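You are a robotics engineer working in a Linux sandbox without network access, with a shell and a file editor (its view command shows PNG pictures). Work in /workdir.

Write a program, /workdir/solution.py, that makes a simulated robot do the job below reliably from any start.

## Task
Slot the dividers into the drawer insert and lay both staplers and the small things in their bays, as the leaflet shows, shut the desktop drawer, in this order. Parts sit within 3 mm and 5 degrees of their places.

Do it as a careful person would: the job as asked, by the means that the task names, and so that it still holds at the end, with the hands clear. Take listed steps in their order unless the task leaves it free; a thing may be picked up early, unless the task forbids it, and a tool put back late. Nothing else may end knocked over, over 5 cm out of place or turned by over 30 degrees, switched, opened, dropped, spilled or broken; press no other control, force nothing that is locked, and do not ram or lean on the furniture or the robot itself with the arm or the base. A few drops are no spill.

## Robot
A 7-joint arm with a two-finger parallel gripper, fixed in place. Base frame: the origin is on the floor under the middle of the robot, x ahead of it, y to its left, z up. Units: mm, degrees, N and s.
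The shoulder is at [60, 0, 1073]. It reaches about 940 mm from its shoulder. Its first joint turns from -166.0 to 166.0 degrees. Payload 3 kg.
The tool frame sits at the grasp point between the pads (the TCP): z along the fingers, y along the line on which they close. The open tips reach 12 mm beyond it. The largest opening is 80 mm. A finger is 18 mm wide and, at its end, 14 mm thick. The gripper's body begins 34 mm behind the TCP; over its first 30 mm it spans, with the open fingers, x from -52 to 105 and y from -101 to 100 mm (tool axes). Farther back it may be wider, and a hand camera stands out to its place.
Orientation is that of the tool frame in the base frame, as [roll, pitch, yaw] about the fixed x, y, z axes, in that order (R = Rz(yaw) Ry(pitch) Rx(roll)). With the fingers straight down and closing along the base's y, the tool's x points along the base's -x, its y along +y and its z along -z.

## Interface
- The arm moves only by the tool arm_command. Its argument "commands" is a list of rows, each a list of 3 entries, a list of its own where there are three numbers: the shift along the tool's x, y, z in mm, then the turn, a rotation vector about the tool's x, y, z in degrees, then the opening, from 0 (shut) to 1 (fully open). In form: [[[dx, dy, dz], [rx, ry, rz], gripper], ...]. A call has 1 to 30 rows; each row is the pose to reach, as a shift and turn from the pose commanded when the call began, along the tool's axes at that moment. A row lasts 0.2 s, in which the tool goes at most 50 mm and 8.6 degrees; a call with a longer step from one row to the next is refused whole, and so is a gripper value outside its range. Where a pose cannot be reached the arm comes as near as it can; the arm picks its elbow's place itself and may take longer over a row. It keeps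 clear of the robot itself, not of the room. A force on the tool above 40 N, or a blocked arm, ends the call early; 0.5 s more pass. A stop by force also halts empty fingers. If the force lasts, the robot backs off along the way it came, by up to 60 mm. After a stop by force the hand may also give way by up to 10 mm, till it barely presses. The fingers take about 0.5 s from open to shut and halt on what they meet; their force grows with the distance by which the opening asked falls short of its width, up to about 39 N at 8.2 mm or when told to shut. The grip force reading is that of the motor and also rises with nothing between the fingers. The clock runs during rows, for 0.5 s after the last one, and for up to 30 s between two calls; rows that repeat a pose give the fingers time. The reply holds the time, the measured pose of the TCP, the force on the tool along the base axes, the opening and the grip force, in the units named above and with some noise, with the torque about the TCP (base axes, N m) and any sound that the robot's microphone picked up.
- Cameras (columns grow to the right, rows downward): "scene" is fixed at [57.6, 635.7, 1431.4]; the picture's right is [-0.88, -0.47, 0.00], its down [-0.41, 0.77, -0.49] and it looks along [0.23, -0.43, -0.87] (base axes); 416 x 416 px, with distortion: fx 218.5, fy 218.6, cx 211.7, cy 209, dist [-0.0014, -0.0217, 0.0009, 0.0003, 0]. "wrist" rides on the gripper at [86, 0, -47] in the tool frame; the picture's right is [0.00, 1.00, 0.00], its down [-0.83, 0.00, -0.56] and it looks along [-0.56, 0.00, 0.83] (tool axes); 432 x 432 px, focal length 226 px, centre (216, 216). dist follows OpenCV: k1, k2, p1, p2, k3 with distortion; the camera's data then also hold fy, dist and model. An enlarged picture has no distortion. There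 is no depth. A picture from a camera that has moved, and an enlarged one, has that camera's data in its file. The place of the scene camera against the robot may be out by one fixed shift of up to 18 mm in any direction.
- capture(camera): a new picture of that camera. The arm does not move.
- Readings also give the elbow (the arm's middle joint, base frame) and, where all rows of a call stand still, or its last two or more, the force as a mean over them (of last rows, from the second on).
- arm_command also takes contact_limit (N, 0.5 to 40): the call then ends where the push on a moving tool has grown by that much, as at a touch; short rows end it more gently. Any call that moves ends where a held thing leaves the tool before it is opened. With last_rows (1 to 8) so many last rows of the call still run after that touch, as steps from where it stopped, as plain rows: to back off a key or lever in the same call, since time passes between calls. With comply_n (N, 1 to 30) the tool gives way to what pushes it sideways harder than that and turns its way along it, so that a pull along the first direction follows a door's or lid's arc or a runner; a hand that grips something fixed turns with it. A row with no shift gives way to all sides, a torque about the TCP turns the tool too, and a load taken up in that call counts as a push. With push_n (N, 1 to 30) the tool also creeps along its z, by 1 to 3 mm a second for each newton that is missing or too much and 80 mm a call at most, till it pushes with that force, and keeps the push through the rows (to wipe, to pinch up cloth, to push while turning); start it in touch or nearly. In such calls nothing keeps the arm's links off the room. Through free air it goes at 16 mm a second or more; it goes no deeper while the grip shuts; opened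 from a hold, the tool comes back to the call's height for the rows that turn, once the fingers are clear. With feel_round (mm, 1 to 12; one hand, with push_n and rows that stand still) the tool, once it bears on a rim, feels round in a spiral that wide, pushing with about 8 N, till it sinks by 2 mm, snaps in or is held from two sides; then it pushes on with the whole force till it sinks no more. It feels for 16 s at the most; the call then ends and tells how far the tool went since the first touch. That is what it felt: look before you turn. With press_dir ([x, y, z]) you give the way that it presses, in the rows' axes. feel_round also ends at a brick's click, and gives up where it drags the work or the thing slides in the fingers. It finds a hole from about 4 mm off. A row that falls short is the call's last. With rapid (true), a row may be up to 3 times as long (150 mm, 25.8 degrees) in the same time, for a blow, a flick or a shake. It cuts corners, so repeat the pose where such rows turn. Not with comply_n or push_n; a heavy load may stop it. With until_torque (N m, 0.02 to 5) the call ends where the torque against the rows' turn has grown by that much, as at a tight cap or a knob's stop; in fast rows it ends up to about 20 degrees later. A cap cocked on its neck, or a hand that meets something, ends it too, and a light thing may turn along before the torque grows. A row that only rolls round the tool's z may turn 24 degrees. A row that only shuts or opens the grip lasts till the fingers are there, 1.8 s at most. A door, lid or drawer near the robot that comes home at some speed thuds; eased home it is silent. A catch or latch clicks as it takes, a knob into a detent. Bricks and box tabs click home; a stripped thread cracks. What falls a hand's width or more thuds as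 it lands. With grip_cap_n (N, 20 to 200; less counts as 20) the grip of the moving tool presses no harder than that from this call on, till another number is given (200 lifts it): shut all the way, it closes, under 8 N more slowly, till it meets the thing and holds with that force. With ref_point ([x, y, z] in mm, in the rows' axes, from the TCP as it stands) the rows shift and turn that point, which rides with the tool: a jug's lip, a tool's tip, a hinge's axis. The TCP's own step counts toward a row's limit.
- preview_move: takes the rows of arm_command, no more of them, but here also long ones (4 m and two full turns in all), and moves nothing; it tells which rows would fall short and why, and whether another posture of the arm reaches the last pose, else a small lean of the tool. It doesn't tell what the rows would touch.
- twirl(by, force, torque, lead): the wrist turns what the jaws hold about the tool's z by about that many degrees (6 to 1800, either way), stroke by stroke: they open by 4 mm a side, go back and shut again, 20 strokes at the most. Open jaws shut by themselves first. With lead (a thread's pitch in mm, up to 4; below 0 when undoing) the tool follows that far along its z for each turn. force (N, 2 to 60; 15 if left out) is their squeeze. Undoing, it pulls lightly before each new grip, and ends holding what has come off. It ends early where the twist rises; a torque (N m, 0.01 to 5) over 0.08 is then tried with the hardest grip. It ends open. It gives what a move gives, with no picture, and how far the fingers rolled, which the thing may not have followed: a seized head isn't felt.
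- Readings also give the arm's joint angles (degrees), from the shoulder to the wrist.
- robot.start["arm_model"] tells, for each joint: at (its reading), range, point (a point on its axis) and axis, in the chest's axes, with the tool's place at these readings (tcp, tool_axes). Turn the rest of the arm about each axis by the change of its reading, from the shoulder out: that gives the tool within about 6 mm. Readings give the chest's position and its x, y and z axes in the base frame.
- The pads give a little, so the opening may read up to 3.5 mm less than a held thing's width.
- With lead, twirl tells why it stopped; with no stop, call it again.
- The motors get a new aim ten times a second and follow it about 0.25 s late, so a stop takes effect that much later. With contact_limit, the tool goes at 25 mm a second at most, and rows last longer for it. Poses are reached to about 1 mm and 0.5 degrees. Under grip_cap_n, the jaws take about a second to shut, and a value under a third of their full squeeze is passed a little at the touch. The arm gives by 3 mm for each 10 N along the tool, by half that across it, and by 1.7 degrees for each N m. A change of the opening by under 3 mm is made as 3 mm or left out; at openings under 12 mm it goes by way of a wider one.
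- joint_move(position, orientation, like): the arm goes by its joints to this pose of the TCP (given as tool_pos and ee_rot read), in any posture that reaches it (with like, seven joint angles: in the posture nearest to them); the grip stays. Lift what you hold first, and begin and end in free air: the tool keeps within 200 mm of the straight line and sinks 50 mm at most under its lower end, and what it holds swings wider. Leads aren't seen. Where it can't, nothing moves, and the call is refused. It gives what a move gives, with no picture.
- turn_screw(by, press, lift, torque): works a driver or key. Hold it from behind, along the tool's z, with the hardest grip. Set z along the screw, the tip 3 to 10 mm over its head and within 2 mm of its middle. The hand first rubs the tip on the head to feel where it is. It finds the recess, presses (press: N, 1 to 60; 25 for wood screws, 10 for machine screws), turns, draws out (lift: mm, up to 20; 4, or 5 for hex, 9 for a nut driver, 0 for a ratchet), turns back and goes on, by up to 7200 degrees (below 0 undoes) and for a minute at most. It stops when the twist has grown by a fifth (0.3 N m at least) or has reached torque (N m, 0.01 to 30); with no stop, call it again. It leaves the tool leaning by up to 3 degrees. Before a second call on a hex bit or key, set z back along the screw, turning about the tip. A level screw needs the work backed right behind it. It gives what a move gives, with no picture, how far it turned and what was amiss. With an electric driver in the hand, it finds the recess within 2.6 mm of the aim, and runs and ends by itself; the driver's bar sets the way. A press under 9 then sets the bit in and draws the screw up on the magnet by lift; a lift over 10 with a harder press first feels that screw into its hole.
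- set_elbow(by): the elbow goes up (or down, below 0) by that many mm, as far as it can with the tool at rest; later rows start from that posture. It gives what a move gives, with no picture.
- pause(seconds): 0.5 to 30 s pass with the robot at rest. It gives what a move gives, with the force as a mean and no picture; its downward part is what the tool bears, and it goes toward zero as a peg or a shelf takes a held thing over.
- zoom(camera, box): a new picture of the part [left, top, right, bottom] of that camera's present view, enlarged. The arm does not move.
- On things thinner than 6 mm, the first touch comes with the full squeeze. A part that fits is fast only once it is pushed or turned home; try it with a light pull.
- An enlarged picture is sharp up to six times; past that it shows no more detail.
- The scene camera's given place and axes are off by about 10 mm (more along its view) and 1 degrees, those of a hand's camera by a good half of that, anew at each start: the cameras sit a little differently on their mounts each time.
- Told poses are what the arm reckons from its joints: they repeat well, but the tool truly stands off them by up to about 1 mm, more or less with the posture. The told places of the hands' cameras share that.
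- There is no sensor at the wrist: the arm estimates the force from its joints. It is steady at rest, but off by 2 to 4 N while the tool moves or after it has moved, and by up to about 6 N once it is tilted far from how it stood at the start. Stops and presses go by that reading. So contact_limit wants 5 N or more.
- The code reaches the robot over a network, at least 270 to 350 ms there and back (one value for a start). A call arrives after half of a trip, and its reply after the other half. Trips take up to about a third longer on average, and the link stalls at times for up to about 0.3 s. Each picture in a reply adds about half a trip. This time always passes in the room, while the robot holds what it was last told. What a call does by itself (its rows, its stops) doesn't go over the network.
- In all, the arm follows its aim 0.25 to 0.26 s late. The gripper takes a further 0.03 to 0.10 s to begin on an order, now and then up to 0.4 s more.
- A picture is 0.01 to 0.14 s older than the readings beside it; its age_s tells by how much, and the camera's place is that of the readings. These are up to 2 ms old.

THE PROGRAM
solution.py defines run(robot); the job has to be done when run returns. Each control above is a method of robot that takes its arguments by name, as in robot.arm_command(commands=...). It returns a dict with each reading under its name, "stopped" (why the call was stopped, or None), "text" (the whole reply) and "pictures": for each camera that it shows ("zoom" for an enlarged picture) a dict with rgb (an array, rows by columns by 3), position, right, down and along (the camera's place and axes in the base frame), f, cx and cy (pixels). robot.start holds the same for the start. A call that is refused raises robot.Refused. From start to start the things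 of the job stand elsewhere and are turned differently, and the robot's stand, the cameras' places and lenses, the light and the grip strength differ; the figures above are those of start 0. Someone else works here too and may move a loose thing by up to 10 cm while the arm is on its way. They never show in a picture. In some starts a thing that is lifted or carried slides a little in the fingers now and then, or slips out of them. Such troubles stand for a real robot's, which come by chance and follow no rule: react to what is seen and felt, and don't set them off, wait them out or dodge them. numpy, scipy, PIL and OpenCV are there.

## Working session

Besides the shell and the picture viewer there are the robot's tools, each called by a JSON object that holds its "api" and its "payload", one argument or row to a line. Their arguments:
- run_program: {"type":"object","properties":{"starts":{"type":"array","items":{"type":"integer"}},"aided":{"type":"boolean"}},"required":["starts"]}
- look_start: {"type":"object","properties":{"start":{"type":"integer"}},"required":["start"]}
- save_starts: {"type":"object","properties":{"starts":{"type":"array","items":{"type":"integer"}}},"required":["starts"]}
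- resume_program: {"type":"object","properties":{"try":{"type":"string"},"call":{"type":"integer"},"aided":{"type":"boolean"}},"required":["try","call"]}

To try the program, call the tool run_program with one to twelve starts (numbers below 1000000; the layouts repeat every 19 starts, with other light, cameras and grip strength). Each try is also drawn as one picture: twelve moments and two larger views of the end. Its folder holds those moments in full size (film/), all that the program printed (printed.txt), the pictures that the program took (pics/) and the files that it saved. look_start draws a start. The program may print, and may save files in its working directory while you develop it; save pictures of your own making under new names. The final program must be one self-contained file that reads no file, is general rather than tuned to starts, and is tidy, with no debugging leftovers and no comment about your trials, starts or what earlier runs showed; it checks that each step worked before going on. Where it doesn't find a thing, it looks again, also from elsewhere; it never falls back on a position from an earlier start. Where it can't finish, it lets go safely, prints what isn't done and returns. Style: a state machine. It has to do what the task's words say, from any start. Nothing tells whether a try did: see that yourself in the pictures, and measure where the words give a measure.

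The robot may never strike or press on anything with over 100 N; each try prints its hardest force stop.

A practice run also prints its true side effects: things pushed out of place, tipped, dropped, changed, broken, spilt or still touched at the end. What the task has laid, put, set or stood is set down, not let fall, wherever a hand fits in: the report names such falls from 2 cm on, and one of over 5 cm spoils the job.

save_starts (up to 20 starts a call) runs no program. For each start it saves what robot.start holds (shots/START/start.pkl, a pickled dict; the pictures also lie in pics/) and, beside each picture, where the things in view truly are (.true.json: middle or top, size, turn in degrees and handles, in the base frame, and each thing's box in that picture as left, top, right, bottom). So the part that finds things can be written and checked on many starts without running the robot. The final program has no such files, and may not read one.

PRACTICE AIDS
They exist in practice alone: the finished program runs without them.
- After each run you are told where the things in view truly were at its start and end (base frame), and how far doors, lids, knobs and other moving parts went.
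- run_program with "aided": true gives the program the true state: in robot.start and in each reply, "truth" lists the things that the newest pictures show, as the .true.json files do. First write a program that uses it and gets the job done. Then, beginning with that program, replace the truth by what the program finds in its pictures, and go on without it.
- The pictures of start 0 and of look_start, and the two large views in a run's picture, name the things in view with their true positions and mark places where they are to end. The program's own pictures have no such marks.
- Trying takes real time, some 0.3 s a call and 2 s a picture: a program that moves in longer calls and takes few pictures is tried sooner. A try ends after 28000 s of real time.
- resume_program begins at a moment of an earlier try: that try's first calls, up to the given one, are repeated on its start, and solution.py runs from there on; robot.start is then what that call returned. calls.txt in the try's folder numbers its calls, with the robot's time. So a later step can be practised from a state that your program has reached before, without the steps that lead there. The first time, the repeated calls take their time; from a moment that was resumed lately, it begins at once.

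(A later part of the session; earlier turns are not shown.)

View /workdir/tmp/sc_a.png

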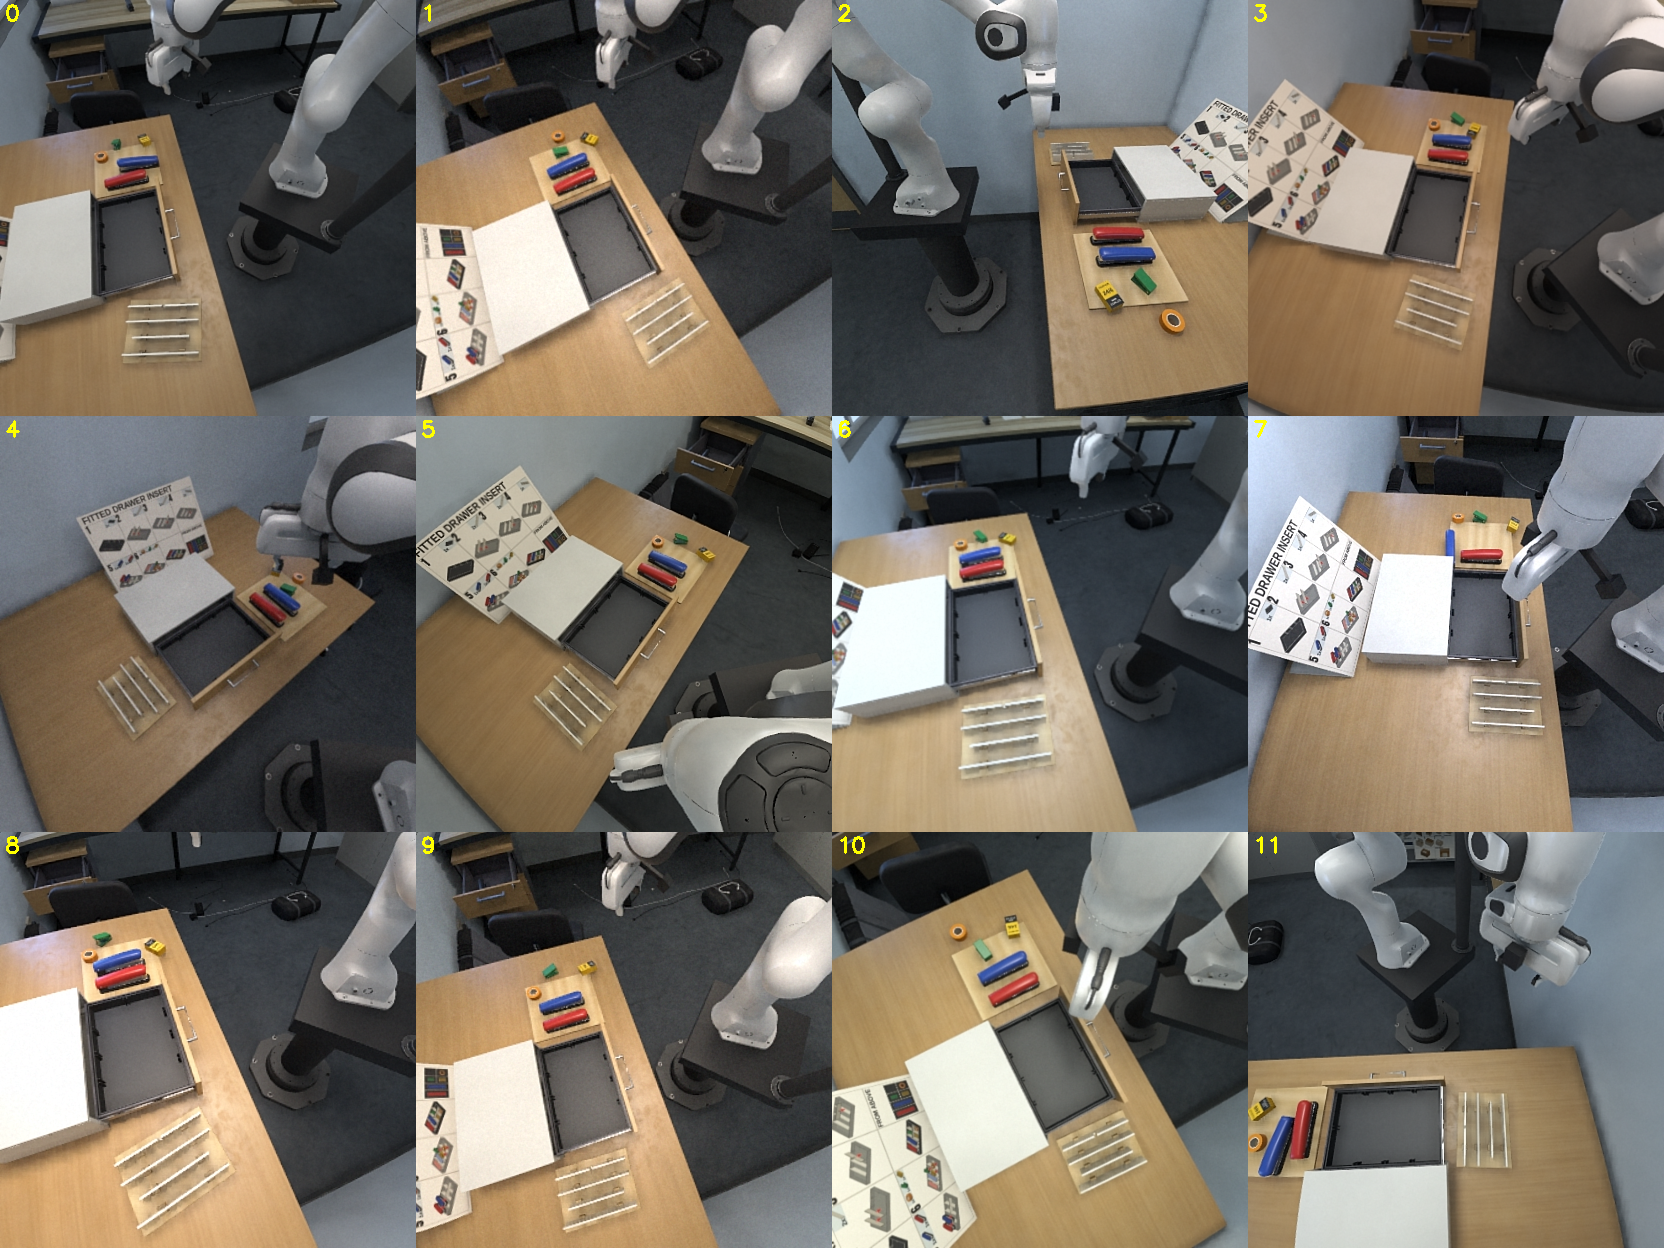

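View /workdir/tmp/sc_b.png

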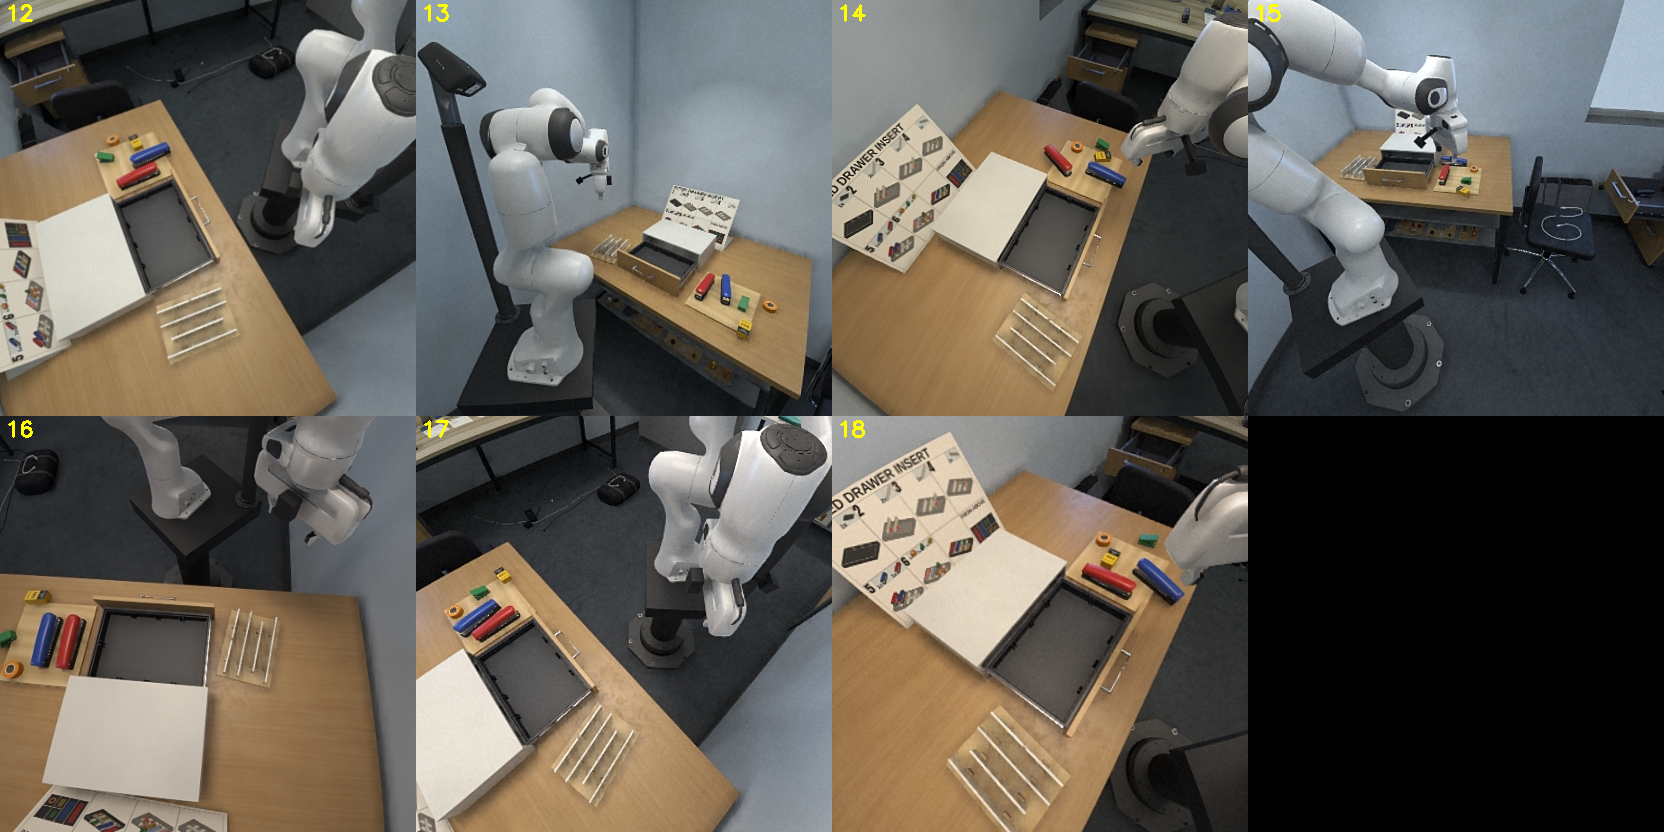

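```bash
cd /workdir; python3 -c "
import json
for s in range(19):
    d=json.load(open(f'shots/{s}/pics/000_scene.true.json'))
    print('---',s)
    for t in d['things']:
        t.pop('box',None)
        print(' ',*[v for v in t.values()])
"
```

```text
--- 0
  plain divider [140.0, 727.0, 766.0] [4.0, 185.0, 36.0] -59.0 0 [748.0, 784.0]
  plain divider [177.0, 666.0, 766.0] [4.0, 185.0, 36.0] -59.0 0 [748.0, 784.0]
  notched divider [196.0, 635.0, 766.0] [4.0, 185.0, 36.0] -59.0 0 [748.0, 784.0]
  short divider [160.0, 697.0, 766.0] [4.0, 142.0, 36.0] -59.0 0 [748.0, 784.0]
  red stapler [559.0, 354.0, 773.0] [36.0, 152.0, 51.0] 135.0 0 [748.0, 799.0]
  blue stapler [573.0, 269.0, 773.0] [36.0, 152.0, 51.0] -48.0 0 [748.0, 799.0]
  yellow staple refill [642.0, 149.0, 758.0] [36.0, 62.0, 22.0] 61.0 11 [740.0, 775.0]
  green staple remover [729.0, 222.0, 762.0] [28.0, 54.0, 35.0] 41.0 11 [740.0, 785.0]
  orange tape roll [730.0, 310.0, 757.0] [48.0, 48.0, 19.0] -45.0 0 [748.0, 767.0]
  desktop drawer [358.0, 485.0, 777.0] [[294.0, 421.0, 802.0]] slides [-0.71, -0.71, 0.0] 200.0 [0.0, 200.0]
  stationery board [615.0, 297.0, 744.0] [230.0, 245.0, 8.0] -45.0 0 [740.0, 748.0]
--- 1
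  plain divider [76.0, 671.0, 766.0] [4.0, 185.0, 36.0] -41.0 0 [748.0, 784.0]
  plain divider [130.0, 623.0, 766.0] [4.0, 185.0, 36.0] -41.0 0 [748.0, 784.0]
  notched divider [157.0, 599.0, 766.0] [4.0, 185.0, 36.0] -41.0 0 [748.0, 784.0]
  short divider [104.0, 648.0, 766.0] [4.0, 142.0, 36.0] -41.0 0 [748.0, 784.0]
  red stapler [523.0, 318.0, 773.0] [36.0, 152.0, 51.0] 135.0 0 [748.0, 799.0]
  blue stapler [574.0, 267.0, 773.0] [36.0, 152.0, 51.0] 135.0 0 [748.0, 799.0]
  yellow staple refill [556.0, 122.0, 759.0] [36.0, 62.0, 22.0] 83.0 0 [748.0, 770.0]
  green staple remover [633.0, 213.0, 765.0] [28.0, 54.0, 35.0] -45.0 0 [748.0, 783.0]
  orange tape roll [682.0, 142.0, 749.0] [48.0, 48.0, 19.0] 109.0 0 [740.0, 759.0]
  desktop drawer [322.0, 450.0, 777.0] [[259.0, 386.0, 802.0]] slides [-0.71, -0.71, 0.0] 200.0 [0.0, 200.0]
  stationery board [580.0, 262.0, 744.0] [230.0, 245.0, 8.0] -45.0 0 [740.0, 748.0]
--- 2
  plain divider [597.0, 324.0, 766.0] [4.0, 185.0, 36.0] -90.0 0 [748.0, 784.0]
  plain divider [596.0, 252.0, 766.0] [4.0, 185.0, 36.0] -90.0 0 [748.0, 784.0]
  notched divider [596.0, 216.0, 766.0] [4.0, 185.0, 36.0] -90.0 0 [748.0, 784.0]
  short divider [598.0, 288.0, 766.0] [4.0, 142.0, 36.0] -90.0 0 [748.0, 784.0]
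  red stapler [645.0, -245.0, 773.0] [36.0, 152.0, 51.0] 90.0 0 [748.0, 799.0]
  blue stapler [645.0, -317.0, 773.0] [36.0, 152.0, 51.0] 90.0 0 [748.0, 799.0]
  yellow staple refill [573.0, -418.0, 759.0] [36.0, 62.0, 22.0] 21.0 0 [748.0, 770.0]
  green staple remover [670.0, -390.0, 765.0] [28.0, 54.0, 35.0] 32.0 0 [748.0, 783.0]
  orange tape roll [700.0, -483.0, 749.0] [48.0, 48.0, 19.0] -114.0 0 [740.0, 759.0]
  desktop drawer [596.0, -10.0, 777.0] [[506.0, -10.0, 802.0]] slides [-1.0, 0.0, 0.0] 200.0 [0.0, 200.0]
  drawer insert [647.0, -10.0, 776.0] [292.0, 192.0, 34.0] -90.0 0 [759.0, 793.0]
  divider rack [596.0, 270.0, 750.0] [150.0, 200.0, 20.0] -90.0 0 [740.0, 760.0]
--- 3
  plain divider [225.0, 606.0, 766.0] [4.0, 185.0, 36.0] -52.0 0 [748.0, 784.0]
  plain divider [270.0, 549.0, 766.0] [4.0, 185.0, 36.0] -52.0 0 [748.0, 784.0]
  notched divider [292.0, 521.0, 766.0] [4.0, 185.0, 36.0] -52.0 0 [748.0, 784.0]
  short divider [248.0, 578.0, 766.0] [4.0, 142.0, 36.0] -52.0 0 [748.0, 784.0]
  red stapler [665.0, 247.0, 773.0] [36.0, 152.0, 51.0] 135.0 0 [748.0, 799.0]
  blue stapler [716.0, 197.0, 773.0] [36.0, 152.0, 51.0] 135.0 0 [748.0, 799.0]
  yellow staple refill [717.0, 93.0, 759.0] [36.0, 62.0, 22.0] -150.0 0 [748.0, 770.0]
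  green staple remover [802.0, 112.0, 765.0] [28.0, 54.0, 35.0] -67.0 0 [748.0, 783.0]
  orange tape roll [836.0, 204.0, 757.0] [48.0, 48.0, 19.0] -45.0 0 [748.0, 767.0]
  desktop drawer [464.0, 379.0, 777.0] [[400.0, 315.0, 802.0]] slides [-0.71, -0.71, 0.0] 200.0 [0.0, 200.0]
  drawer insert [500.0, 415.0, 776.0] [292.0, 192.0, 34.0] -45.0 0 [759.0, 793.0]
  stationery board [721.0, 191.0, 744.0] [230.0, 245.0, 8.0] -45.0 0 [740.0, 748.0]
--- 4
  plain divider [180.0, 770.0, 766.0] [4.0, 185.0, 36.0] -40.0 0 [748.0, 784.0]
  plain divider [235.0, 723.0, 766.0] [4.0, 185.0, 36.0] -40.0 0 [748.0, 784.0]
  notched divider [263.0, 700.0, 766.0] [4.0, 185.0, 36.0] -40.0 0 [748.0, 784.0]
  short divider [209.0, 748.0, 766.0] [4.0, 142.0, 36.0] -40.0 0 [748.0, 784.0]
  red stapler [559.0, 354.0, 773.0] [36.0, 152.0, 51.0] 135.0 0 [748.0, 799.0]
  blue stapler [609.0, 303.0, 773.0] [36.0, 152.0, 51.0] 135.0 0 [748.0, 799.0]
  yellow staple refill [771.0, 310.0, 759.0] [36.0, 62.0, 22.0] -106.0 0 [748.0, 770.0]
  green staple remover [665.0, 274.0, 765.0] [28.0, 54.0, 35.0] 141.0 0 [748.0, 783.0]
  orange tape roll [733.0, 226.0, 754.0] [48.0, 48.0, 19.0] -138.0 11 [740.0, 768.0]
  desktop drawer [358.0, 485.0, 777.0] [[294.0, 421.0, 802.0]] slides [-0.71, -0.71, 0.0] 200.0 [0.0, 200.0]
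  drawer insert [394.0, 521.0, 776.0] [292.0, 192.0, 34.0] -45.0 0 [759.0, 793.0]
  stationery board [615.0, 297.0, 744.0] [230.0, 245.0, 8.0] -45.0 0 [740.0, 748.0]
--- 5
  plain divider [110.0, 689.0, 766.0] [4.0, 185.0, 36.0] -50.0 0 [748.0, 784.0]
  plain divider [156.0, 634.0, 766.0] [4.0, 185.0, 36.0] -50.0 0 [748.0, 784.0]
  notched divider [179.0, 607.0, 766.0] [4.0, 185.0, 36.0] -50.0 0 [748.0, 784.0]
  short divider [134.0, 663.0, 766.0] [4.0, 142.0, 36.0] -50.0 0 [748.0, 784.0]
  red stapler [523.0, 318.0, 773.0] [36.0, 152.0, 51.0] 135.0 0 [748.0, 799.0]
  blue stapler [574.0, 267.0, 773.0] [36.0, 152.0, 51.0] 135.0 0 [748.0, 799.0]
  yellow staple refill [599.0, 107.0, 757.0] [36.0, 62.0, 22.0] 114.0 14 [740.0, 775.0]
  green staple remover [693.0, 179.0, 762.0] [28.0, 54.0, 35.0] -5.0 9 [740.0, 784.0]
  orange tape roll [694.0, 274.0, 757.0] [48.0, 48.0, 19.0] -45.0 0 [748.0, 767.0]
  desktop drawer [322.0, 450.0, 777.0] [[259.0, 386.0, 802.0]] slides [-0.71, -0.71, 0.0] 200.0 [0.0, 200.0]
  divider rack [145.0, 648.0, 750.0] [150.0, 200.0, 20.0] -50.0 0 [740.0, 760.0]
  drawer insert [359.0, 486.0, 776.0] [292.0, 192.0, 34.0] -45.0 0 [759.0, 793.0]
--- 6
  plain divider [303.0, 680.0, 766.0] [4.0, 185.0, 36.0] -50.0 0 [748.0, 784.0]
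  plain divider [349.0, 624.0, 766.0] [4.0, 185.0, 36.0] -50.0 0 [748.0, 784.0]
  notched divider [372.0, 597.0, 766.0] [4.0, 185.0, 36.0] -50.0 0 [748.0, 784.0]
  short divider [327.0, 653.0, 766.0] [4.0, 142.0, 36.0] -50.0 0 [748.0, 784.0]
  red stapler [700.0, 283.0, 773.0] [36.0, 152.0, 51.0] 135.0 0 [748.0, 799.0]
  blue stapler [751.0, 232.0, 773.0] [36.0, 152.0, 51.0] 135.0 0 [748.0, 799.0]
  yellow staple refill [745.0, 89.0, 759.0] [36.0, 62.0, 22.0] 93.0 0 [748.0, 770.0]
  green staple remover [841.0, 135.0, 764.0] [28.0, 54.0, 35.0] -104.0 13 [740.0, 788.0]
  orange tape roll [877.0, 209.0, 757.0] [48.0, 48.0, 19.0] -64.0 0 [748.0, 767.0]
  desktop drawer [499.0, 414.0, 777.0] [[436.0, 351.0, 802.0]] slides [-0.71, -0.71, 0.0] 200.0 [0.0, 200.0]
--- 7
  plain divider [154.0, 524.0, 766.0] [4.0, 185.0, 36.0] -46.0 0 [748.0, 784.0]
  plain divider [204.0, 473.0, 766.0] [4.0, 185.0, 36.0] -46.0 0 [748.0, 784.0]
  notched divider [229.0, 447.0, 766.0] [4.0, 185.0, 36.0] -46.0 0 [748.0, 784.0]
  short divider [180.0, 500.0, 766.0] [4.0, 142.0, 36.0] -46.0 0 [748.0, 784.0]
  red stapler [594.0, 177.0, 773.0] [36.0, 152.0, 51.0] 135.0 0 [748.0, 799.0]
  blue stapler [694.0, 238.0, 773.0] [36.0, 152.0, 51.0] -132.0 0 [748.0, 799.0]
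  yellow staple refill [629.0, -39.0, 758.0] [36.0, 62.0, 22.0] 27.0 16 [740.0, 776.0]
  green staple remover [746.0, 31.0, 762.0] [28.0, 54.0, 35.0] -66.0 13 [740.0, 785.0]
  orange tape roll [803.0, 98.0, 755.0] [48.0, 48.0, 19.0] -88.0 15 [737.0, 773.0]
  desktop drawer [393.0, 308.0, 777.0] [[329.0, 245.0, 802.0]] slides [-0.71, -0.71, 0.0] 200.0 [0.0, 200.0]
  drawer insert [429.0, 344.0, 776.0] [292.0, 192.0, 34.0] -45.0 0 [759.0, 793.0]
  divider rack [191.0, 486.0, 750.0] [150.0, 200.0, 20.0] -46.0 0 [740.0, 760.0]
  desktop drawer unit [576.0, 492.0, 792.0] [330.0, 224.0, 104.0] -45.0 0 [740.0, 844.0]
--- 8
  plain divider [245.0, 701.0, 766.0] [4.0, 185.0, 36.0] -33.0 0 [748.0, 784.0]
  plain divider [305.0, 661.0, 766.0] [4.0, 185.0, 36.0] -33.0 0 [748.0, 784.0]
  notched divider [335.0, 642.0, 766.0] [4.0, 185.0, 36.0] -33.0 0 [748.0, 784.0]
  short divider [276.0, 682.0, 766.0] [4.0, 142.0, 36.0] -33.0 0 [748.0, 784.0]
  red stapler [665.0, 318.0, 773.0] [36.0, 152.0, 51.0] 135.0 0 [748.0, 799.0]
  blue stapler [716.0, 267.0, 773.0] [36.0, 152.0, 51.0] 135.0 0 [748.0, 799.0]
  yellow staple refill [663.0, 149.0, 759.0] [36.0, 62.0, 22.0] 80.0 0 [748.0, 770.0]
  green staple remover [860.0, 181.0, 757.0] [28.0, 54.0, 35.0] -6.0 0 [740.0, 775.0]
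  orange tape roll [836.0, 275.0, 757.0] [48.0, 48.0, 19.0] -45.0 0 [748.0, 767.0]
  desktop drawer [464.0, 450.0, 777.0] [[400.0, 386.0, 802.0]] slides [-0.71, -0.71, 0.0] 200.0 [0.0, 200.0]
  stationery board [721.0, 262.0, 744.0] [230.0, 245.0, 8.0] -45.0 0 [740.0, 748.0]
--- 9
  plain divider [192.0, 700.0, 766.0] [4.0, 185.0, 36.0] -47.0 0 [748.0, 784.0]
  plain divider [240.0, 647.0, 766.0] [4.0, 185.0, 36.0] -47.0 0 [748.0, 784.0]
  notched divider [265.0, 620.0, 766.0] [4.0, 185.0, 36.0] -47.0 0 [748.0, 784.0]
  short divider [217.0, 674.0, 766.0] [4.0, 142.0, 36.0] -47.0 0 [748.0, 784.0]
  red stapler [559.0, 283.0, 773.0] [36.0, 152.0, 51.0] 135.0 0 [748.0, 799.0]
  blue stapler [609.0, 232.0, 773.0] [36.0, 152.0, 51.0] 135.0 0 [748.0, 799.0]
  yellow staple refill [616.0, 54.0, 757.0] [36.0, 62.0, 22.0] -30.0 15 [740.0, 775.0]
  green staple remover [736.0, 130.0, 757.0] [28.0, 54.0, 35.0] 149.0 0 [740.0, 775.0]
  orange tape roll [730.0, 239.0, 757.0] [48.0, 48.0, 19.0] -45.0 0 [748.0, 767.0]
  desktop drawer [358.0, 414.0, 777.0] [[294.0, 351.0, 802.0]] slides [-0.71, -0.71, 0.0] 200.0 [0.0, 200.0]
  stationery board [615.0, 226.0, 744.0] [230.0, 245.0, 8.0] -45.0 0 [740.0, 748.0]
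--- 10
  plain divider [161.0, 672.0, 766.0] [4.0, 185.0, 36.0] -48.0 0 [748.0, 784.0]
  plain divider [209.0, 619.0, 766.0] [4.0, 185.0, 36.0] -48.0 0 [748.0, 784.0]
  notched divider [233.0, 592.0, 766.0] [4.0, 185.0, 36.0] -48.0 0 [748.0, 784.0]
  short divider [186.0, 647.0, 766.0] [4.0, 142.0, 36.0] -48.0 0 [748.0, 784.0]
  red stapler [559.0, 283.0, 773.0] [36.0, 152.0, 51.0] 135.0 0 [748.0, 799.0]
  blue stapler [609.0, 232.0, 773.0] [36.0, 152.0, 51.0] 135.0 0 [748.0, 799.0]
  yellow staple refill [632.0, 93.0, 759.0] [36.0, 62.0, 22.0] 30.0 0 [748.0, 770.0]
  green staple remover [688.0, 195.0, 765.0] [28.0, 54.0, 35.0] -125.0 0 [748.0, 783.0]
  orange tape roll [786.0, 156.0, 749.0] [48.0, 48.0, 19.0] 4.0 0 [740.0, 759.0]
  desktop drawer [358.0, 414.0, 777.0] [[294.0, 351.0, 802.0]] slides [-0.71, -0.71, 0.0] 200.0 [0.0, 200.0]
  drawer insert [394.0, 451.0, 776.0] [292.0, 192.0, 34.0] -45.0 0 [759.0, 793.0]
  stationery board [615.0, 226.0, 744.0] [230.0, 245.0, 8.0] -45.0 0 [740.0, 748.0]
  desktop drawer unit [541.0, 598.0, 792.0] [330.0, 224.0, 104.0] -45.0 0 [740.0, 844.0]
--- 11
  plain divider [288.0, 730.0, 766.0] [4.0, 185.0, 36.0] -49.0 0 [748.0, 784.0]
  plain divider [335.0, 675.0, 766.0] [4.0, 185.0, 36.0] -49.0 0 [748.0, 784.0]
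  notched divider [359.0, 648.0, 766.0] [4.0, 185.0, 36.0] -49.0 0 [748.0, 784.0]
  short divider [313.0, 703.0, 766.0] [4.0, 142.0, 36.0] -49.0 0 [748.0, 784.0]
  red stapler [665.0, 318.0, 773.0] [36.0, 152.0, 51.0] 135.0 0 [748.0, 799.0]
  blue stapler [738.0, 305.0, 773.0] [36.0, 152.0, 51.0] -54.0 0 [748.0, 799.0]
  yellow staple refill [728.0, 172.0, 759.0] [36.0, 62.0, 22.0] -96.0 0 [748.0, 770.0]
  green staple remover [816.0, 138.0, 757.0] [28.0, 54.0, 35.0] 55.0 0 [740.0, 775.0]
  orange tape roll [787.0, 244.0, 757.0] [48.0, 48.0, 19.0] -11.0 0 [748.0, 767.0]
  desktop drawer [464.0, 450.0, 777.0] [[400.0, 386.0, 802.0]] slides [-0.71, -0.71, 0.0] 200.0 [0.0, 200.0]
  divider rack [324.0, 689.0, 750.0] [150.0, 200.0, 20.0] -49.0 0 [740.0, 760.0]
--- 12
  plain divider [212.0, 732.0, 766.0] [4.0, 185.0, 36.0] -52.0 0 [748.0, 784.0]
  plain divider [256.0, 675.0, 766.0] [4.0, 185.0, 36.0] -52.0 0 [748.0, 784.0]
  notched divider [278.0, 646.0, 766.0] [4.0, 185.0, 36.0] -52.0 0 [748.0, 784.0]
  short divider [236.0, 704.0, 766.0] [4.0, 142.0, 36.0] -52.0 0 [748.0, 784.0]
  red stapler [594.0, 318.0, 773.0] [36.0, 152.0, 51.0] 135.0 0 [748.0, 799.0]
  blue stapler [593.0, 221.0, 773.0] [36.0, 152.0, 51.0] -39.0 0 [748.0, 799.0]
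  yellow staple refill [678.0, 176.0, 759.0] [36.0, 62.0, 22.0] 47.0 0 [748.0, 770.0]
  green staple remover [753.0, 277.0, 765.0] [28.0, 54.0, 35.0] -70.0 0 [748.0, 783.0]
  orange tape roll [773.0, 191.0, 754.0] [48.0, 48.0, 19.0] -130.0 10 [740.0, 768.0]
  desktop drawer [393.0, 450.0, 777.0] [[329.0, 386.0, 802.0]] slides [-0.71, -0.71, 0.0] 200.0 [0.0, 200.0]
  divider rack [245.0, 689.0, 750.0] [150.0, 200.0, 20.0] -52.0 0 [740.0, 760.0]
  drawer insert [429.0, 486.0, 776.0] [292.0, 192.0, 34.0] -45.0 0 [759.0, 793.0]
--- 13
  plain divider [199.0, 584.0, 766.0] [4.0, 185.0, 36.0] -34.0 0 [748.0, 784.0]
  plain divider [258.0, 544.0, 766.0] [4.0, 185.0, 36.0] -34.0 0 [748.0, 784.0]
  notched divider [288.0, 524.0, 766.0] [4.0, 185.0, 36.0] -34.0 0 [748.0, 784.0]
  short divider [229.0, 565.0, 766.0] [4.0, 142.0, 36.0] -34.0 0 [748.0, 784.0]
  red stapler [629.0, 212.0, 773.0] [36.0, 152.0, 51.0] 135.0 0 [748.0, 799.0]
  blue stapler [708.0, 188.0, 773.0] [36.0, 152.0, 51.0] 152.0 0 [748.0, 799.0]
  yellow staple refill [680.0, 7.0, 759.0] [36.0, 62.0, 22.0] -44.0 0 [748.0, 770.0]
  green staple remover [739.0, 107.0, 765.0] [28.0, 54.0, 35.0] -45.0 0 [748.0, 783.0]
  orange tape roll [844.0, 94.0, 749.0] [48.0, 48.0, 19.0] -174.0 0 [740.0, 759.0]
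  desktop drawer [428.0, 344.0, 777.0] [[365.0, 280.0, 802.0]] slides [-0.71, -0.71, 0.0] 200.0 [0.0, 200.0]
  divider rack [243.0, 554.0, 750.0] [150.0, 200.0, 20.0] -34.0 0 [740.0, 760.0]
  drawer insert [464.0, 380.0, 776.0] [292.0, 192.0, 34.0] -45.0 0 [759.0, 793.0]
--- 14
  plain divider [175.0, 700.0, 766.0] [4.0, 185.0, 36.0] -54.0 0 [748.0, 784.0]
  plain divider [217.0, 642.0, 766.0] [4.0, 185.0, 36.0] -54.0 0 [748.0, 784.0]
  notched divider [239.0, 613.0, 766.0] [4.0, 185.0, 36.0] -54.0 0 [748.0, 784.0]
  short divider [197.0, 672.0, 766.0] [4.0, 142.0, 36.0] -54.0 0 [748.0, 784.0]
  red stapler [753.0, 391.0, 773.0] [36.0, 152.0, 51.0] 105.0 0 [748.0, 799.0]
  blue stapler [631.0, 246.0, 773.0] [36.0, 152.0, 51.0] -47.0 0 [748.0, 799.0]
  yellow staple refill [720.0, 211.0, 759.0] [36.0, 62.0, 22.0] -15.0 0 [748.0, 770.0]
  green staple remover [781.0, 179.0, 757.0] [28.0, 54.0, 35.0] -45.0 0 [740.0, 775.0]
  orange tape roll [801.0, 288.0, 757.0] [48.0, 48.0, 19.0] -122.0 0 [748.0, 767.0]
  desktop drawer [428.0, 485.0, 777.0] [[365.0, 422.0, 802.0]] slides [-0.71, -0.71, 0.0] 200.0 [0.0, 200.0]
  stationery board [693.0, 300.0, 744.0] [230.0, 245.0, 8.0] -45.0 0 [740.0, 748.0]
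  drawer insert [464.0, 521.0, 776.0] [292.0, 192.0, 34.0] -45.0 0 [759.0, 793.0]
--- 15
  plain divider [218.0, 799.0, 766.0] [4.0, 185.0, 36.0] -50.0 0 [748.0, 784.0]
  plain divider [264.0, 744.0, 766.0] [4.0, 185.0, 36.0] -50.0 0 [748.0, 784.0]
  notched divider [288.0, 716.0, 766.0] [4.0, 185.0, 36.0] -50.0 0 [748.0, 784.0]
  short divider [242.0, 772.0, 766.0] [4.0, 142.0, 36.0] -50.0 0 [748.0, 784.0]
  red stapler [594.0, 389.0, 773.0] [36.0, 152.0, 51.0] 135.0 0 [748.0, 799.0]
  blue stapler [716.0, 471.0, 769.0] [36.0, 152.0, 51.0] 46.0 14 [740.0, 798.0]
  yellow staple refill [593.0, 221.0, 759.0] [36.0, 62.0, 22.0] -164.0 0 [748.0, 770.0]
  green staple remover [658.0, 277.0, 765.0] [28.0, 54.0, 35.0] -146.0 0 [748.0, 783.0]
  orange tape roll [765.0, 345.0, 757.0] [48.0, 48.0, 19.0] -45.0 0 [748.0, 767.0]
  desktop drawer [393.0, 520.0, 777.0] [[330.0, 457.0, 802.0]] slides [-0.71, -0.71, 0.0] 200.0 [0.0, 200.0]
  stationery board [651.0, 332.0, 744.0] [230.0, 245.0, 8.0] -45.0 0 [740.0, 748.0]
--- 16
  plain divider [184.0, 627.0, 766.0] [4.0, 185.0, 36.0] -54.0 0 [748.0, 784.0]
  plain divider [226.0, 568.0, 766.0] [4.0, 185.0, 36.0] -54.0 0 [748.0, 784.0]
  notched divider [247.0, 539.0, 766.0] [4.0, 185.0, 36.0] -54.0 0 [748.0, 784.0]
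  short divider [206.0, 598.0, 766.0] [4.0, 142.0, 36.0] -54.0 0 [748.0, 784.0]
  red stapler [594.0, 248.0, 773.0] [36.0, 152.0, 51.0] 135.0 0 [748.0, 799.0]
  blue stapler [645.0, 197.0, 773.0] [36.0, 152.0, 51.0] 135.0 0 [748.0, 799.0]
  yellow staple refill [608.0, 44.0, 756.0] [36.0, 62.0, 22.0] -128.0 15 [740.0, 772.0]
  green staple remover [746.0, 103.0, 763.0] [28.0, 54.0, 35.0] -98.0 11 [740.0, 786.0]
  orange tape roll [765.0, 204.0, 757.0] [48.0, 48.0, 19.0] -45.0 0 [748.0, 767.0]
  desktop drawer [393.0, 379.0, 777.0] [[329.0, 315.0, 802.0]] slides [-0.71, -0.71, 0.0] 200.0 [0.0, 200.0]
  divider rack [216.0, 583.0, 750.0] [150.0, 200.0, 20.0] -54.0 0 [740.0, 760.0]
--- 17
  plain divider [246.0, 697.0, 766.0] [4.0, 185.0, 36.0] -32.0 0 [748.0, 784.0]
  plain divider [307.0, 659.0, 766.0] [4.0, 185.0, 36.0] -32.0 0 [748.0, 784.0]
  notched divider [338.0, 641.0, 766.0] [4.0, 185.0, 36.0] -32.0 0 [748.0, 784.0]
  short divider [277.0, 680.0, 766.0] [4.0, 142.0, 36.0] -32.0 0 [748.0, 784.0]
  red stapler [665.0, 318.0, 773.0] [36.0, 152.0, 51.0] 135.0 0 [748.0, 799.0]
  blue stapler [736.0, 299.0, 773.0] [36.0, 152.0, 51.0] -34.0 0 [748.0, 799.0]
  yellow staple refill [714.0, 108.0, 759.0] [36.0, 62.0, 22.0] 47.0 0 [748.0, 770.0]
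  green staple remover [771.0, 191.0, 765.0] [28.0, 54.0, 35.0] -39.0 0 [748.0, 783.0]
  orange tape roll [836.0, 275.0, 757.0] [48.0, 48.0, 19.0] -45.0 0 [748.0, 767.0]
  desktop drawer [464.0, 450.0, 777.0] [[400.0, 386.0, 802.0]] slides [-0.71, -0.71, 0.0] 200.0 [0.0, 200.0]
--- 18
  plain divider [163.0, 617.0, 766.0] [4.0, 185.0, 36.0] -51.0 0 [748.0, 784.0]
  plain divider [208.0, 561.0, 766.0] [4.0, 185.0, 36.0] -51.0 0 [748.0, 784.0]
  notched divider [231.0, 533.0, 766.0] [4.0, 185.0, 36.0] -51.0 0 [748.0, 784.0]
  short divider [187.0, 590.0, 766.0] [4.0, 142.0, 36.0] -51.0 0 [748.0, 784.0]
  red stapler [594.0, 248.0, 773.0] [36.0, 152.0, 51.0] 135.0 0 [748.0, 799.0]
  blue stapler [567.0, 112.0, 773.0] [36.0, 152.0, 51.0] -64.0 0 [748.0, 799.0]
  yellow staple refill [679.0, 209.0, 759.0] [36.0, 62.0, 22.0] 46.0 0 [748.0, 770.0]
  green staple remover [742.0, 59.0, 757.0] [28.0, 54.0, 35.0] 146.0 0 [740.0, 775.0]
  orange tape roll [765.0, 204.0, 757.0] [48.0, 48.0, 19.0] -45.0 0 [748.0, 767.0]
  desktop drawer [393.0, 379.0, 777.0] [[329.0, 315.0, 802.0]] slides [-0.71, -0.71, 0.0] 200.0 [0.0, 200.0]
  drawer insert [429.0, 415.0, 776.0] [292.0, 192.0, 34.0] -45.0 0 [759.0, 793.0]
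  stationery board [651.0, 191.0, 744.0] [230.0, 245.0, 8.0] -45.0 0 [740.0, 748.0]
```

```bash
cd /workdir; mkdir -p dev; cat > dev/base.py <<'EOF'
import numpy as np, cv2, pickle, math
from scipy.spatial.transform import Rotation as Rot

def R_of(rpy): return Rot.from_euler('xyz', rpy, degrees=True).as_matrix()
def Rz(a): return Rot.from_euler('z', a, degrees=True).as_matrix()
def down(yaw, pitch=0.0):
    """fingers down, camera looking toward heading yaw; pitch>0 swings the fingers forward"""
    return Rz(yaw) @ Rot.from_euler('y', -pitch, degrees=True).as_matrix() @ np.diag([-1., 1., -1.])

class Arm:
    def __init__(s, robot):
        s.r = robot; s.last = robot.start
        s.p = np.array(robot.start['tool_pos'], float); s.R = R_of(robot.start['ee_rot']); s.g = robot.start['width']/80
        s.g=min(1,s.g)
        s.n = 0
    def rows(s, p, R, g, step=40., turn=8.):
        d = s.R.T @ (p - s.p); rv = Rot.from_matrix(s.R.T @ R).as_rotvec(degrees=True)
        n = max(1, int(math.ceil(max(np.linalg.norm(d)/step, np.linalg.norm(rv)/turn))))
        return d, rv, n
    def move(s, p=None, R=None, g=None, step=40., turn=8., hold=0, **kw):
        p = s.p if p is None else np.array(p, float); R = s.R if R is None else R; g = s.g if g is None else g
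        while True:
            d, rv, n = s.rows(p, R, g, step, turn)
            m = min(n, 30-hold)
            rows = [[(d*(i+1)/n).tolist(), (rv*(i+1)/n).tolist(), float(g)] for i in range(m)]
            if m == n: rows += [rows[-1]]*hold
            s.last = s.r.arm_command(commands=rows, **kw)
            s.p = s.p + s.R @ (d*m/n); s.R = s.R @ Rot.from_rotvec(rv*m/n, degrees=True).as_matrix(); s.g = g
            if s.last['stopped']:
                print('STOP', s.last['text'])
                s.p = np.array(s.last['tool_pos'], float); s.R = R_of(s.last['ee_rot'])
                return s.last
            if m == n: return s.last
    def save(s, rep, name):
        pickle.dump(rep, open(f'{s.n:03d}_{name}.pkl', 'wb')); s.n += 1
        return rep
EOF
cat dev/base.py > solution.py; cat >> solution.py <<'EOF'

def run(robot):
    a = Arm(robot)
    T = {t['name']: t for t in robot.start['truth']} if isinstance(robot.start['truth'], list) else {t['name']: t for t in robot.start['truth']['things']}
    dr = T['desktop drawer']
    u = -np.array(dr['axis']); u /= np.linalg.norm(u); yaw = math.degrees(math.atan2(u[1], u[0]))
    c = np.array(dr['centre']) + 51*u
    Z = np.array([0,0,1.])
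    def cam_at(pos, yaw, pitch):
        R = down(yaw, pitch)
        r = a.move(np.array(pos) - R @ np.array([86,0,-47.]), R, hold=2)
        print(r['text'], list(r['pictures']), a.p)
    cam_at(c + 60*u + Z*420, yaw, 10)
    r = a.save(robot.capture(camera='wrist'), 'leaf'); print(r['text'])
    for box in ([100,60,332,292],[100,60,216,176],[216,60,332,176],[100,156,216,272],[216,156,332,272]):
        r = a.save(robot.zoom(camera='wrist', box=box), 'leafz'); print(r['text'], {k:(v if k!='rgb' else v.shape) for k,v in r['pictures']['zoom'].items()})
    cam_at(c + Z*260 - 40*u, yaw, -25)
    a.save(robot.capture(camera='wrist'), 'ins')
    for box in ([60,60,372,372],[60,100,216,256],[216,100,372,256],[60,200,216,356],[216,200,372,356]):
        a.save(robot.zoom(camera='wrist', box=box), 'insz')
    d = np.array(T['short divider']['centre'])
    cam_at(d + Z*230 - 80*u, yaw, -15)
    a.save(robot.capture(camera='wrist'), 'rack')
    a.save(robot.zoom(camera='wrist', box=[100,100,332,332]), 'rackz')
    v = np.cross(Z,u)
    cam_at(d + Z*200 - 190*v, yaw+90, 5)
    a.save(robot.capture(camera='wrist'), 'rack')
    a.save(robot.zoom(camera='wrist', box=[100,100,332,332]), 'rackz')
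EOF
```

```text
(no output)
```

{"api": "run_program", "payload": {
  "starts": [3],
  "aided": true
}}

```text
start 3: the program ran to its end; ended at 20 s after 20 calls; force stops 0; side effects: none; picture: runs/003_start3/film.png
truly, at the start (base frame, mm): plain divider middle [225.0, 606.0, 766.0], turned -52.0 degrees; plain divider middle [270.0, 549.0, 766.0], turned -52.0 degrees; notched divider middle [292.0, 521.0, 766.0], turned -52.0 degrees; short divider middle [248.0, 578.0, 766.0], turned -52.0 degrees; red stapler middle [665.0, 247.0, 773.0], turned 135.0 degrees; blue stapler middle [716.0, 197.0, 773.0], turned 135.0 degrees; yellow staple refill middle [717.0, 93.0, 759.0], turned -150.0 degrees; green staple remover middle [802.0, 112.0, 765.0], turned -67.0 degrees; orange tape roll middle [836.0, 204.0, 757.0], turned -45.0 degrees; desktop drawer middle [464.0, 379.0, 777.0], slid to 200.0 (shut 0.0, open 200.0); drawer insert middle [500.0, 415.0, 776.0], turned -45.0 degrees; stationery board middle [721.0, 191.0, 744.0], turned -45.0 degrees
truly, at the end (base frame, mm): plain divider middle [225.0, 606.0, 766.0], turned -52.0 degrees; plain divider middle [270.0, 549.0, 766.0], turned -52.0 degrees; notched divider middle [292.0, 521.0, 766.0], turned -52.0 degrees; short divider middle [248.0, 578.0, 766.0], turned -52.0 degrees; red stapler middle [665.0, 247.0, 773.0], turned 135.0 degrees; blue stapler middle [716.0, 197.0, 773.0], turned 135.0 degrees; yellow staple refill middle [717.0, 93.0, 759.0], turned -150.0 degrees; green staple remover middle [802.0, 112.0, 765.0], turned -67.0 degrees; orange tape roll middle [836.0, 204.0, 757.0], turned -45.0 degrees; desktop drawer middle [464.0, 379.0, 777.0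], slid to 200.0 (shut 0.0, open 200.0); divider rack middle [258.0, 563.0, 750.0], turned -52.0 degrees; drawer insert middle [500.0, 415.0, 776.0], turned -45.0 degrees; desktop drawer unit middle [647.0, 562.0, 792.0], turned -45.0 degrees
truly, parts that move: desktop drawer slides from 0 (shut) to 200 (open) mm: 200 at the start, 200 to 200 on the way, 200 at the end
ong': array([ 0.4954,  0.492 , -0.7159]), 'f': 841.3, 'cx': 432.0, 'cy': 581.0, 'age_s': 0.119, 'rgb': (432, 432, 3)}
3.72 times; it has an f, cx and cy of its own {'position': array([ 542.7,  456.1, 1196.4]), 'right': array([-7.050e-01,  7.092e-01, -3.000e-04]), 'down': array([0.5076, 0.5049, 0.6981]), 'along': array([ 0.4954,  0.492 , -0.716 ]), 'f': 841.3, 'cx': 0.0, 'cy': 581.0, 'age_s': 0.112, 'rgb': (432, 432, 3)}
3.72 times; it has an f, cx and cy of its own {'position': array([ 542.7,  456.2, 1196.4]), 'right': array([-7.050e-01,  7.092e-01, -3.000e-04]), 'down': array([0.5076, 0.5049, 0.6981]), 'along': array([ 0.4953,  0.492 , -0.716 ]), 'f': 841.3, 'cx': 432.0, 'cy': 223.4, 'age_s': 0.118, 'rgb': (432, 432, 3)}
3.72 times; it has an f, cx and cy of its own {'position': array([ 542.7,  456.1, 1196.4]), 'right': array([-7.050e-01,  7.092e-01, -4.000e-04]), 'down': array([0.5076, 0.5049, 0.6981]), 'along': array([ 0.4954,  0.492 , -0.716 ]), 'f': 841.3, 'cx': 0.0, 'cy': 223.4, 'age_s': 0.097, 'rgb': (432, 432, 3)}
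clock: 9.0
tool_pos: [512.9, 427.3, 958.2]
ee_rot: [-179.9, -24.8, -135.2]
force: [0.0, 0.4, -1.2]
mean force: [-0.15, 0.61, -1.68]
wrist_torque: [0.01, 0.03, 0.0]
width: 80.0
grasp_force: 0.1
joint angles: [33.1, 36.0, 13.8, 81.6, -7.7, 88.2, 3.2]
elbow: [258.9, 152.9, 1282.1]
joints allow a turn about the tool's z of: [120.0, -230.0]
chest position: [-0.0, -0.2, 1072.9]
chest axes: [[1.0, 0.0, 0.0], [0.0, 1.0, 0.0], [0.0, 0.0, 1.0]] [] [512.84652023 427.84652023 958.0583635 ]
clock: 14.6
tool_pos: [241.2, 571.6, 928.9]
ee_rot: [179.9, -15.0, -134.9]
force: [0.8, -0.2, -1.5]
mean force: [0.45, 0.22, -1.28]
wrist_torque: [0.1, -0.07, -0.09]
width: 80.0
grasp_force: 0.1
joint angles: [49.7, 27.3, 23.6, 103.1, -4.1, 65.2, 29.2]
elbow: [172.0, 183.0, 1319.0]
joints allow a turn about the tool's z of: [100.0, -270.0]
chest position: [-0.0, -0.2, 1072.9]
chest axes: [[1.0, 0.0001, 0.0], [-0.0001, 1.0, 0.0], [0.0, 0.0, 1.0]] [] [241.56895288 571.56895288 928.34304829]
clock: 19.1
tool_pos: [318.7, 506.6, 926.5]
ee_rot: [179.9, 4.9, -44.8]
force: [0.5, -1.0, -1.1]
mean force: [0.06, -0.86, -0.64]
wrist_torque: [0.13, 0.12, -0.1]
width: 80.0
grasp_force: 0.0
joint angles: [25.7, 17.5, 36.9, 123.6, -8.5, 41.4, -67.6]
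elbow: [181.1, 113.0, 1355.0]
joints allow a turn about the tool's z of: [200.0, -170.0]
chest position: [-0.0, -0.2, 1072.9]
chest axes: [[1.0, 0.0, 0.0], [0.0, 1.0, 0.0], [0.0, 0.0, 1.0]] [] [318.87397457 507.12602543 926.67424307]
```

```bash
cd /workdir; ls -R runs/003_start3; cat runs/003_start3/calls.txt | cut -c1-150 | head -8; cat > dev/mont.py <<'EOF'
import sys, cv2, numpy as np, glob
def mont(files, out, cols=3, scale=1.0):
    ims=[cv2.imread(f) if isinstance(f,str) else f for f in files]
    h=max(i.shape[0] for i in ims); w=max(i.shape[1] for i in ims)
    o=[]
    for f,i in zip(files,ims):
        c=np.zeros((h,w,3),np.uint8); c[:i.shape[0],:i.shape[1]]=i
        c=cv2.resize(c,None,fx=scale,fy=scale,interpolation=cv2.INTER_CUBIC if scale>1 else cv2.INTER_AREA)
        if isinstance(f,str): cv2.putText(c,f.split('/')[-1][:-4],(3,12),0,0.4,(0,255,255),1)
        o.append(c)
    while len(o)%cols: o.append(o[0]*0)
    cv2.imwrite(out,np.vstack([np.hstack(o[i:i+cols]) for i in range(0,len(o),cols)]))
if __name__=='__main__':
    mont(sys.argv[4:],sys.argv[1],int(sys.argv[2]),float(sys.argv[3]))
EOF
python3 dev/mont.py tmp/a.png 3 1.2 $(ls runs/003_start3/pics/*.png | sed -n 1,9p)
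```

```text
runs/003_start3:
000_leaf.pkl
001_leafz.pkl
002_leafz.pkl
003_leafz.pkl
004_leafz.pkl
005_leafz.pkl
006_ins.pkl
007_insz.pkl
008_insz.pkl
009_insz.pkl
010_insz.pkl
011_insz.pkl
012_rack.pkl
013_rackz.pkl
014_rack.pkl
015_rackz.pkl
calls.txt
film
film.png
pics
printed.txt
solution.py

runs/003_start3/film:
00_0s.png
01_0s.png
02_5s.png
03_5s.png
04_5s.png
05_11s.png
06_11s.png
07_19s.png
08_19s.png
09_19s.png
10_20s.png
11_20s.png

runs/003_start3/pics:
000_scene.json
000_scene.png
000_wrist.json
000_wrist.png
002_wrist.json
002_wrist.png
003_zoom.json
003_zoom.png
004_zoom.json
004_zoom.png
005_zoom.json
005_zoom.png
007_zoom.json
007_zoom.png
008_zoom.json
008_zoom.png
010_wrist.json
010_wrist.png
011_zoom.json
011_zoom.png
012_zoom.json
012_zoom.png
013_zoom.json
013_zoom.png
015_zoom.json
015_zoom.png
016_zoom.json
016_zoom.png
018_wrist.json
018_wrist.png
019_zoom.json
019_zoom.png
022_wrist.json
022_wrist.png
023_zoom.json
023_zoom.png
1 3.5 s arm_command
2 3.8 s capture
3 4.3 s zoom
4 4.8 s zoom
5 5.3 s zoom
6 5.7 s zoom
7 6.2 s zoom
8 9.0 s arm_command
```

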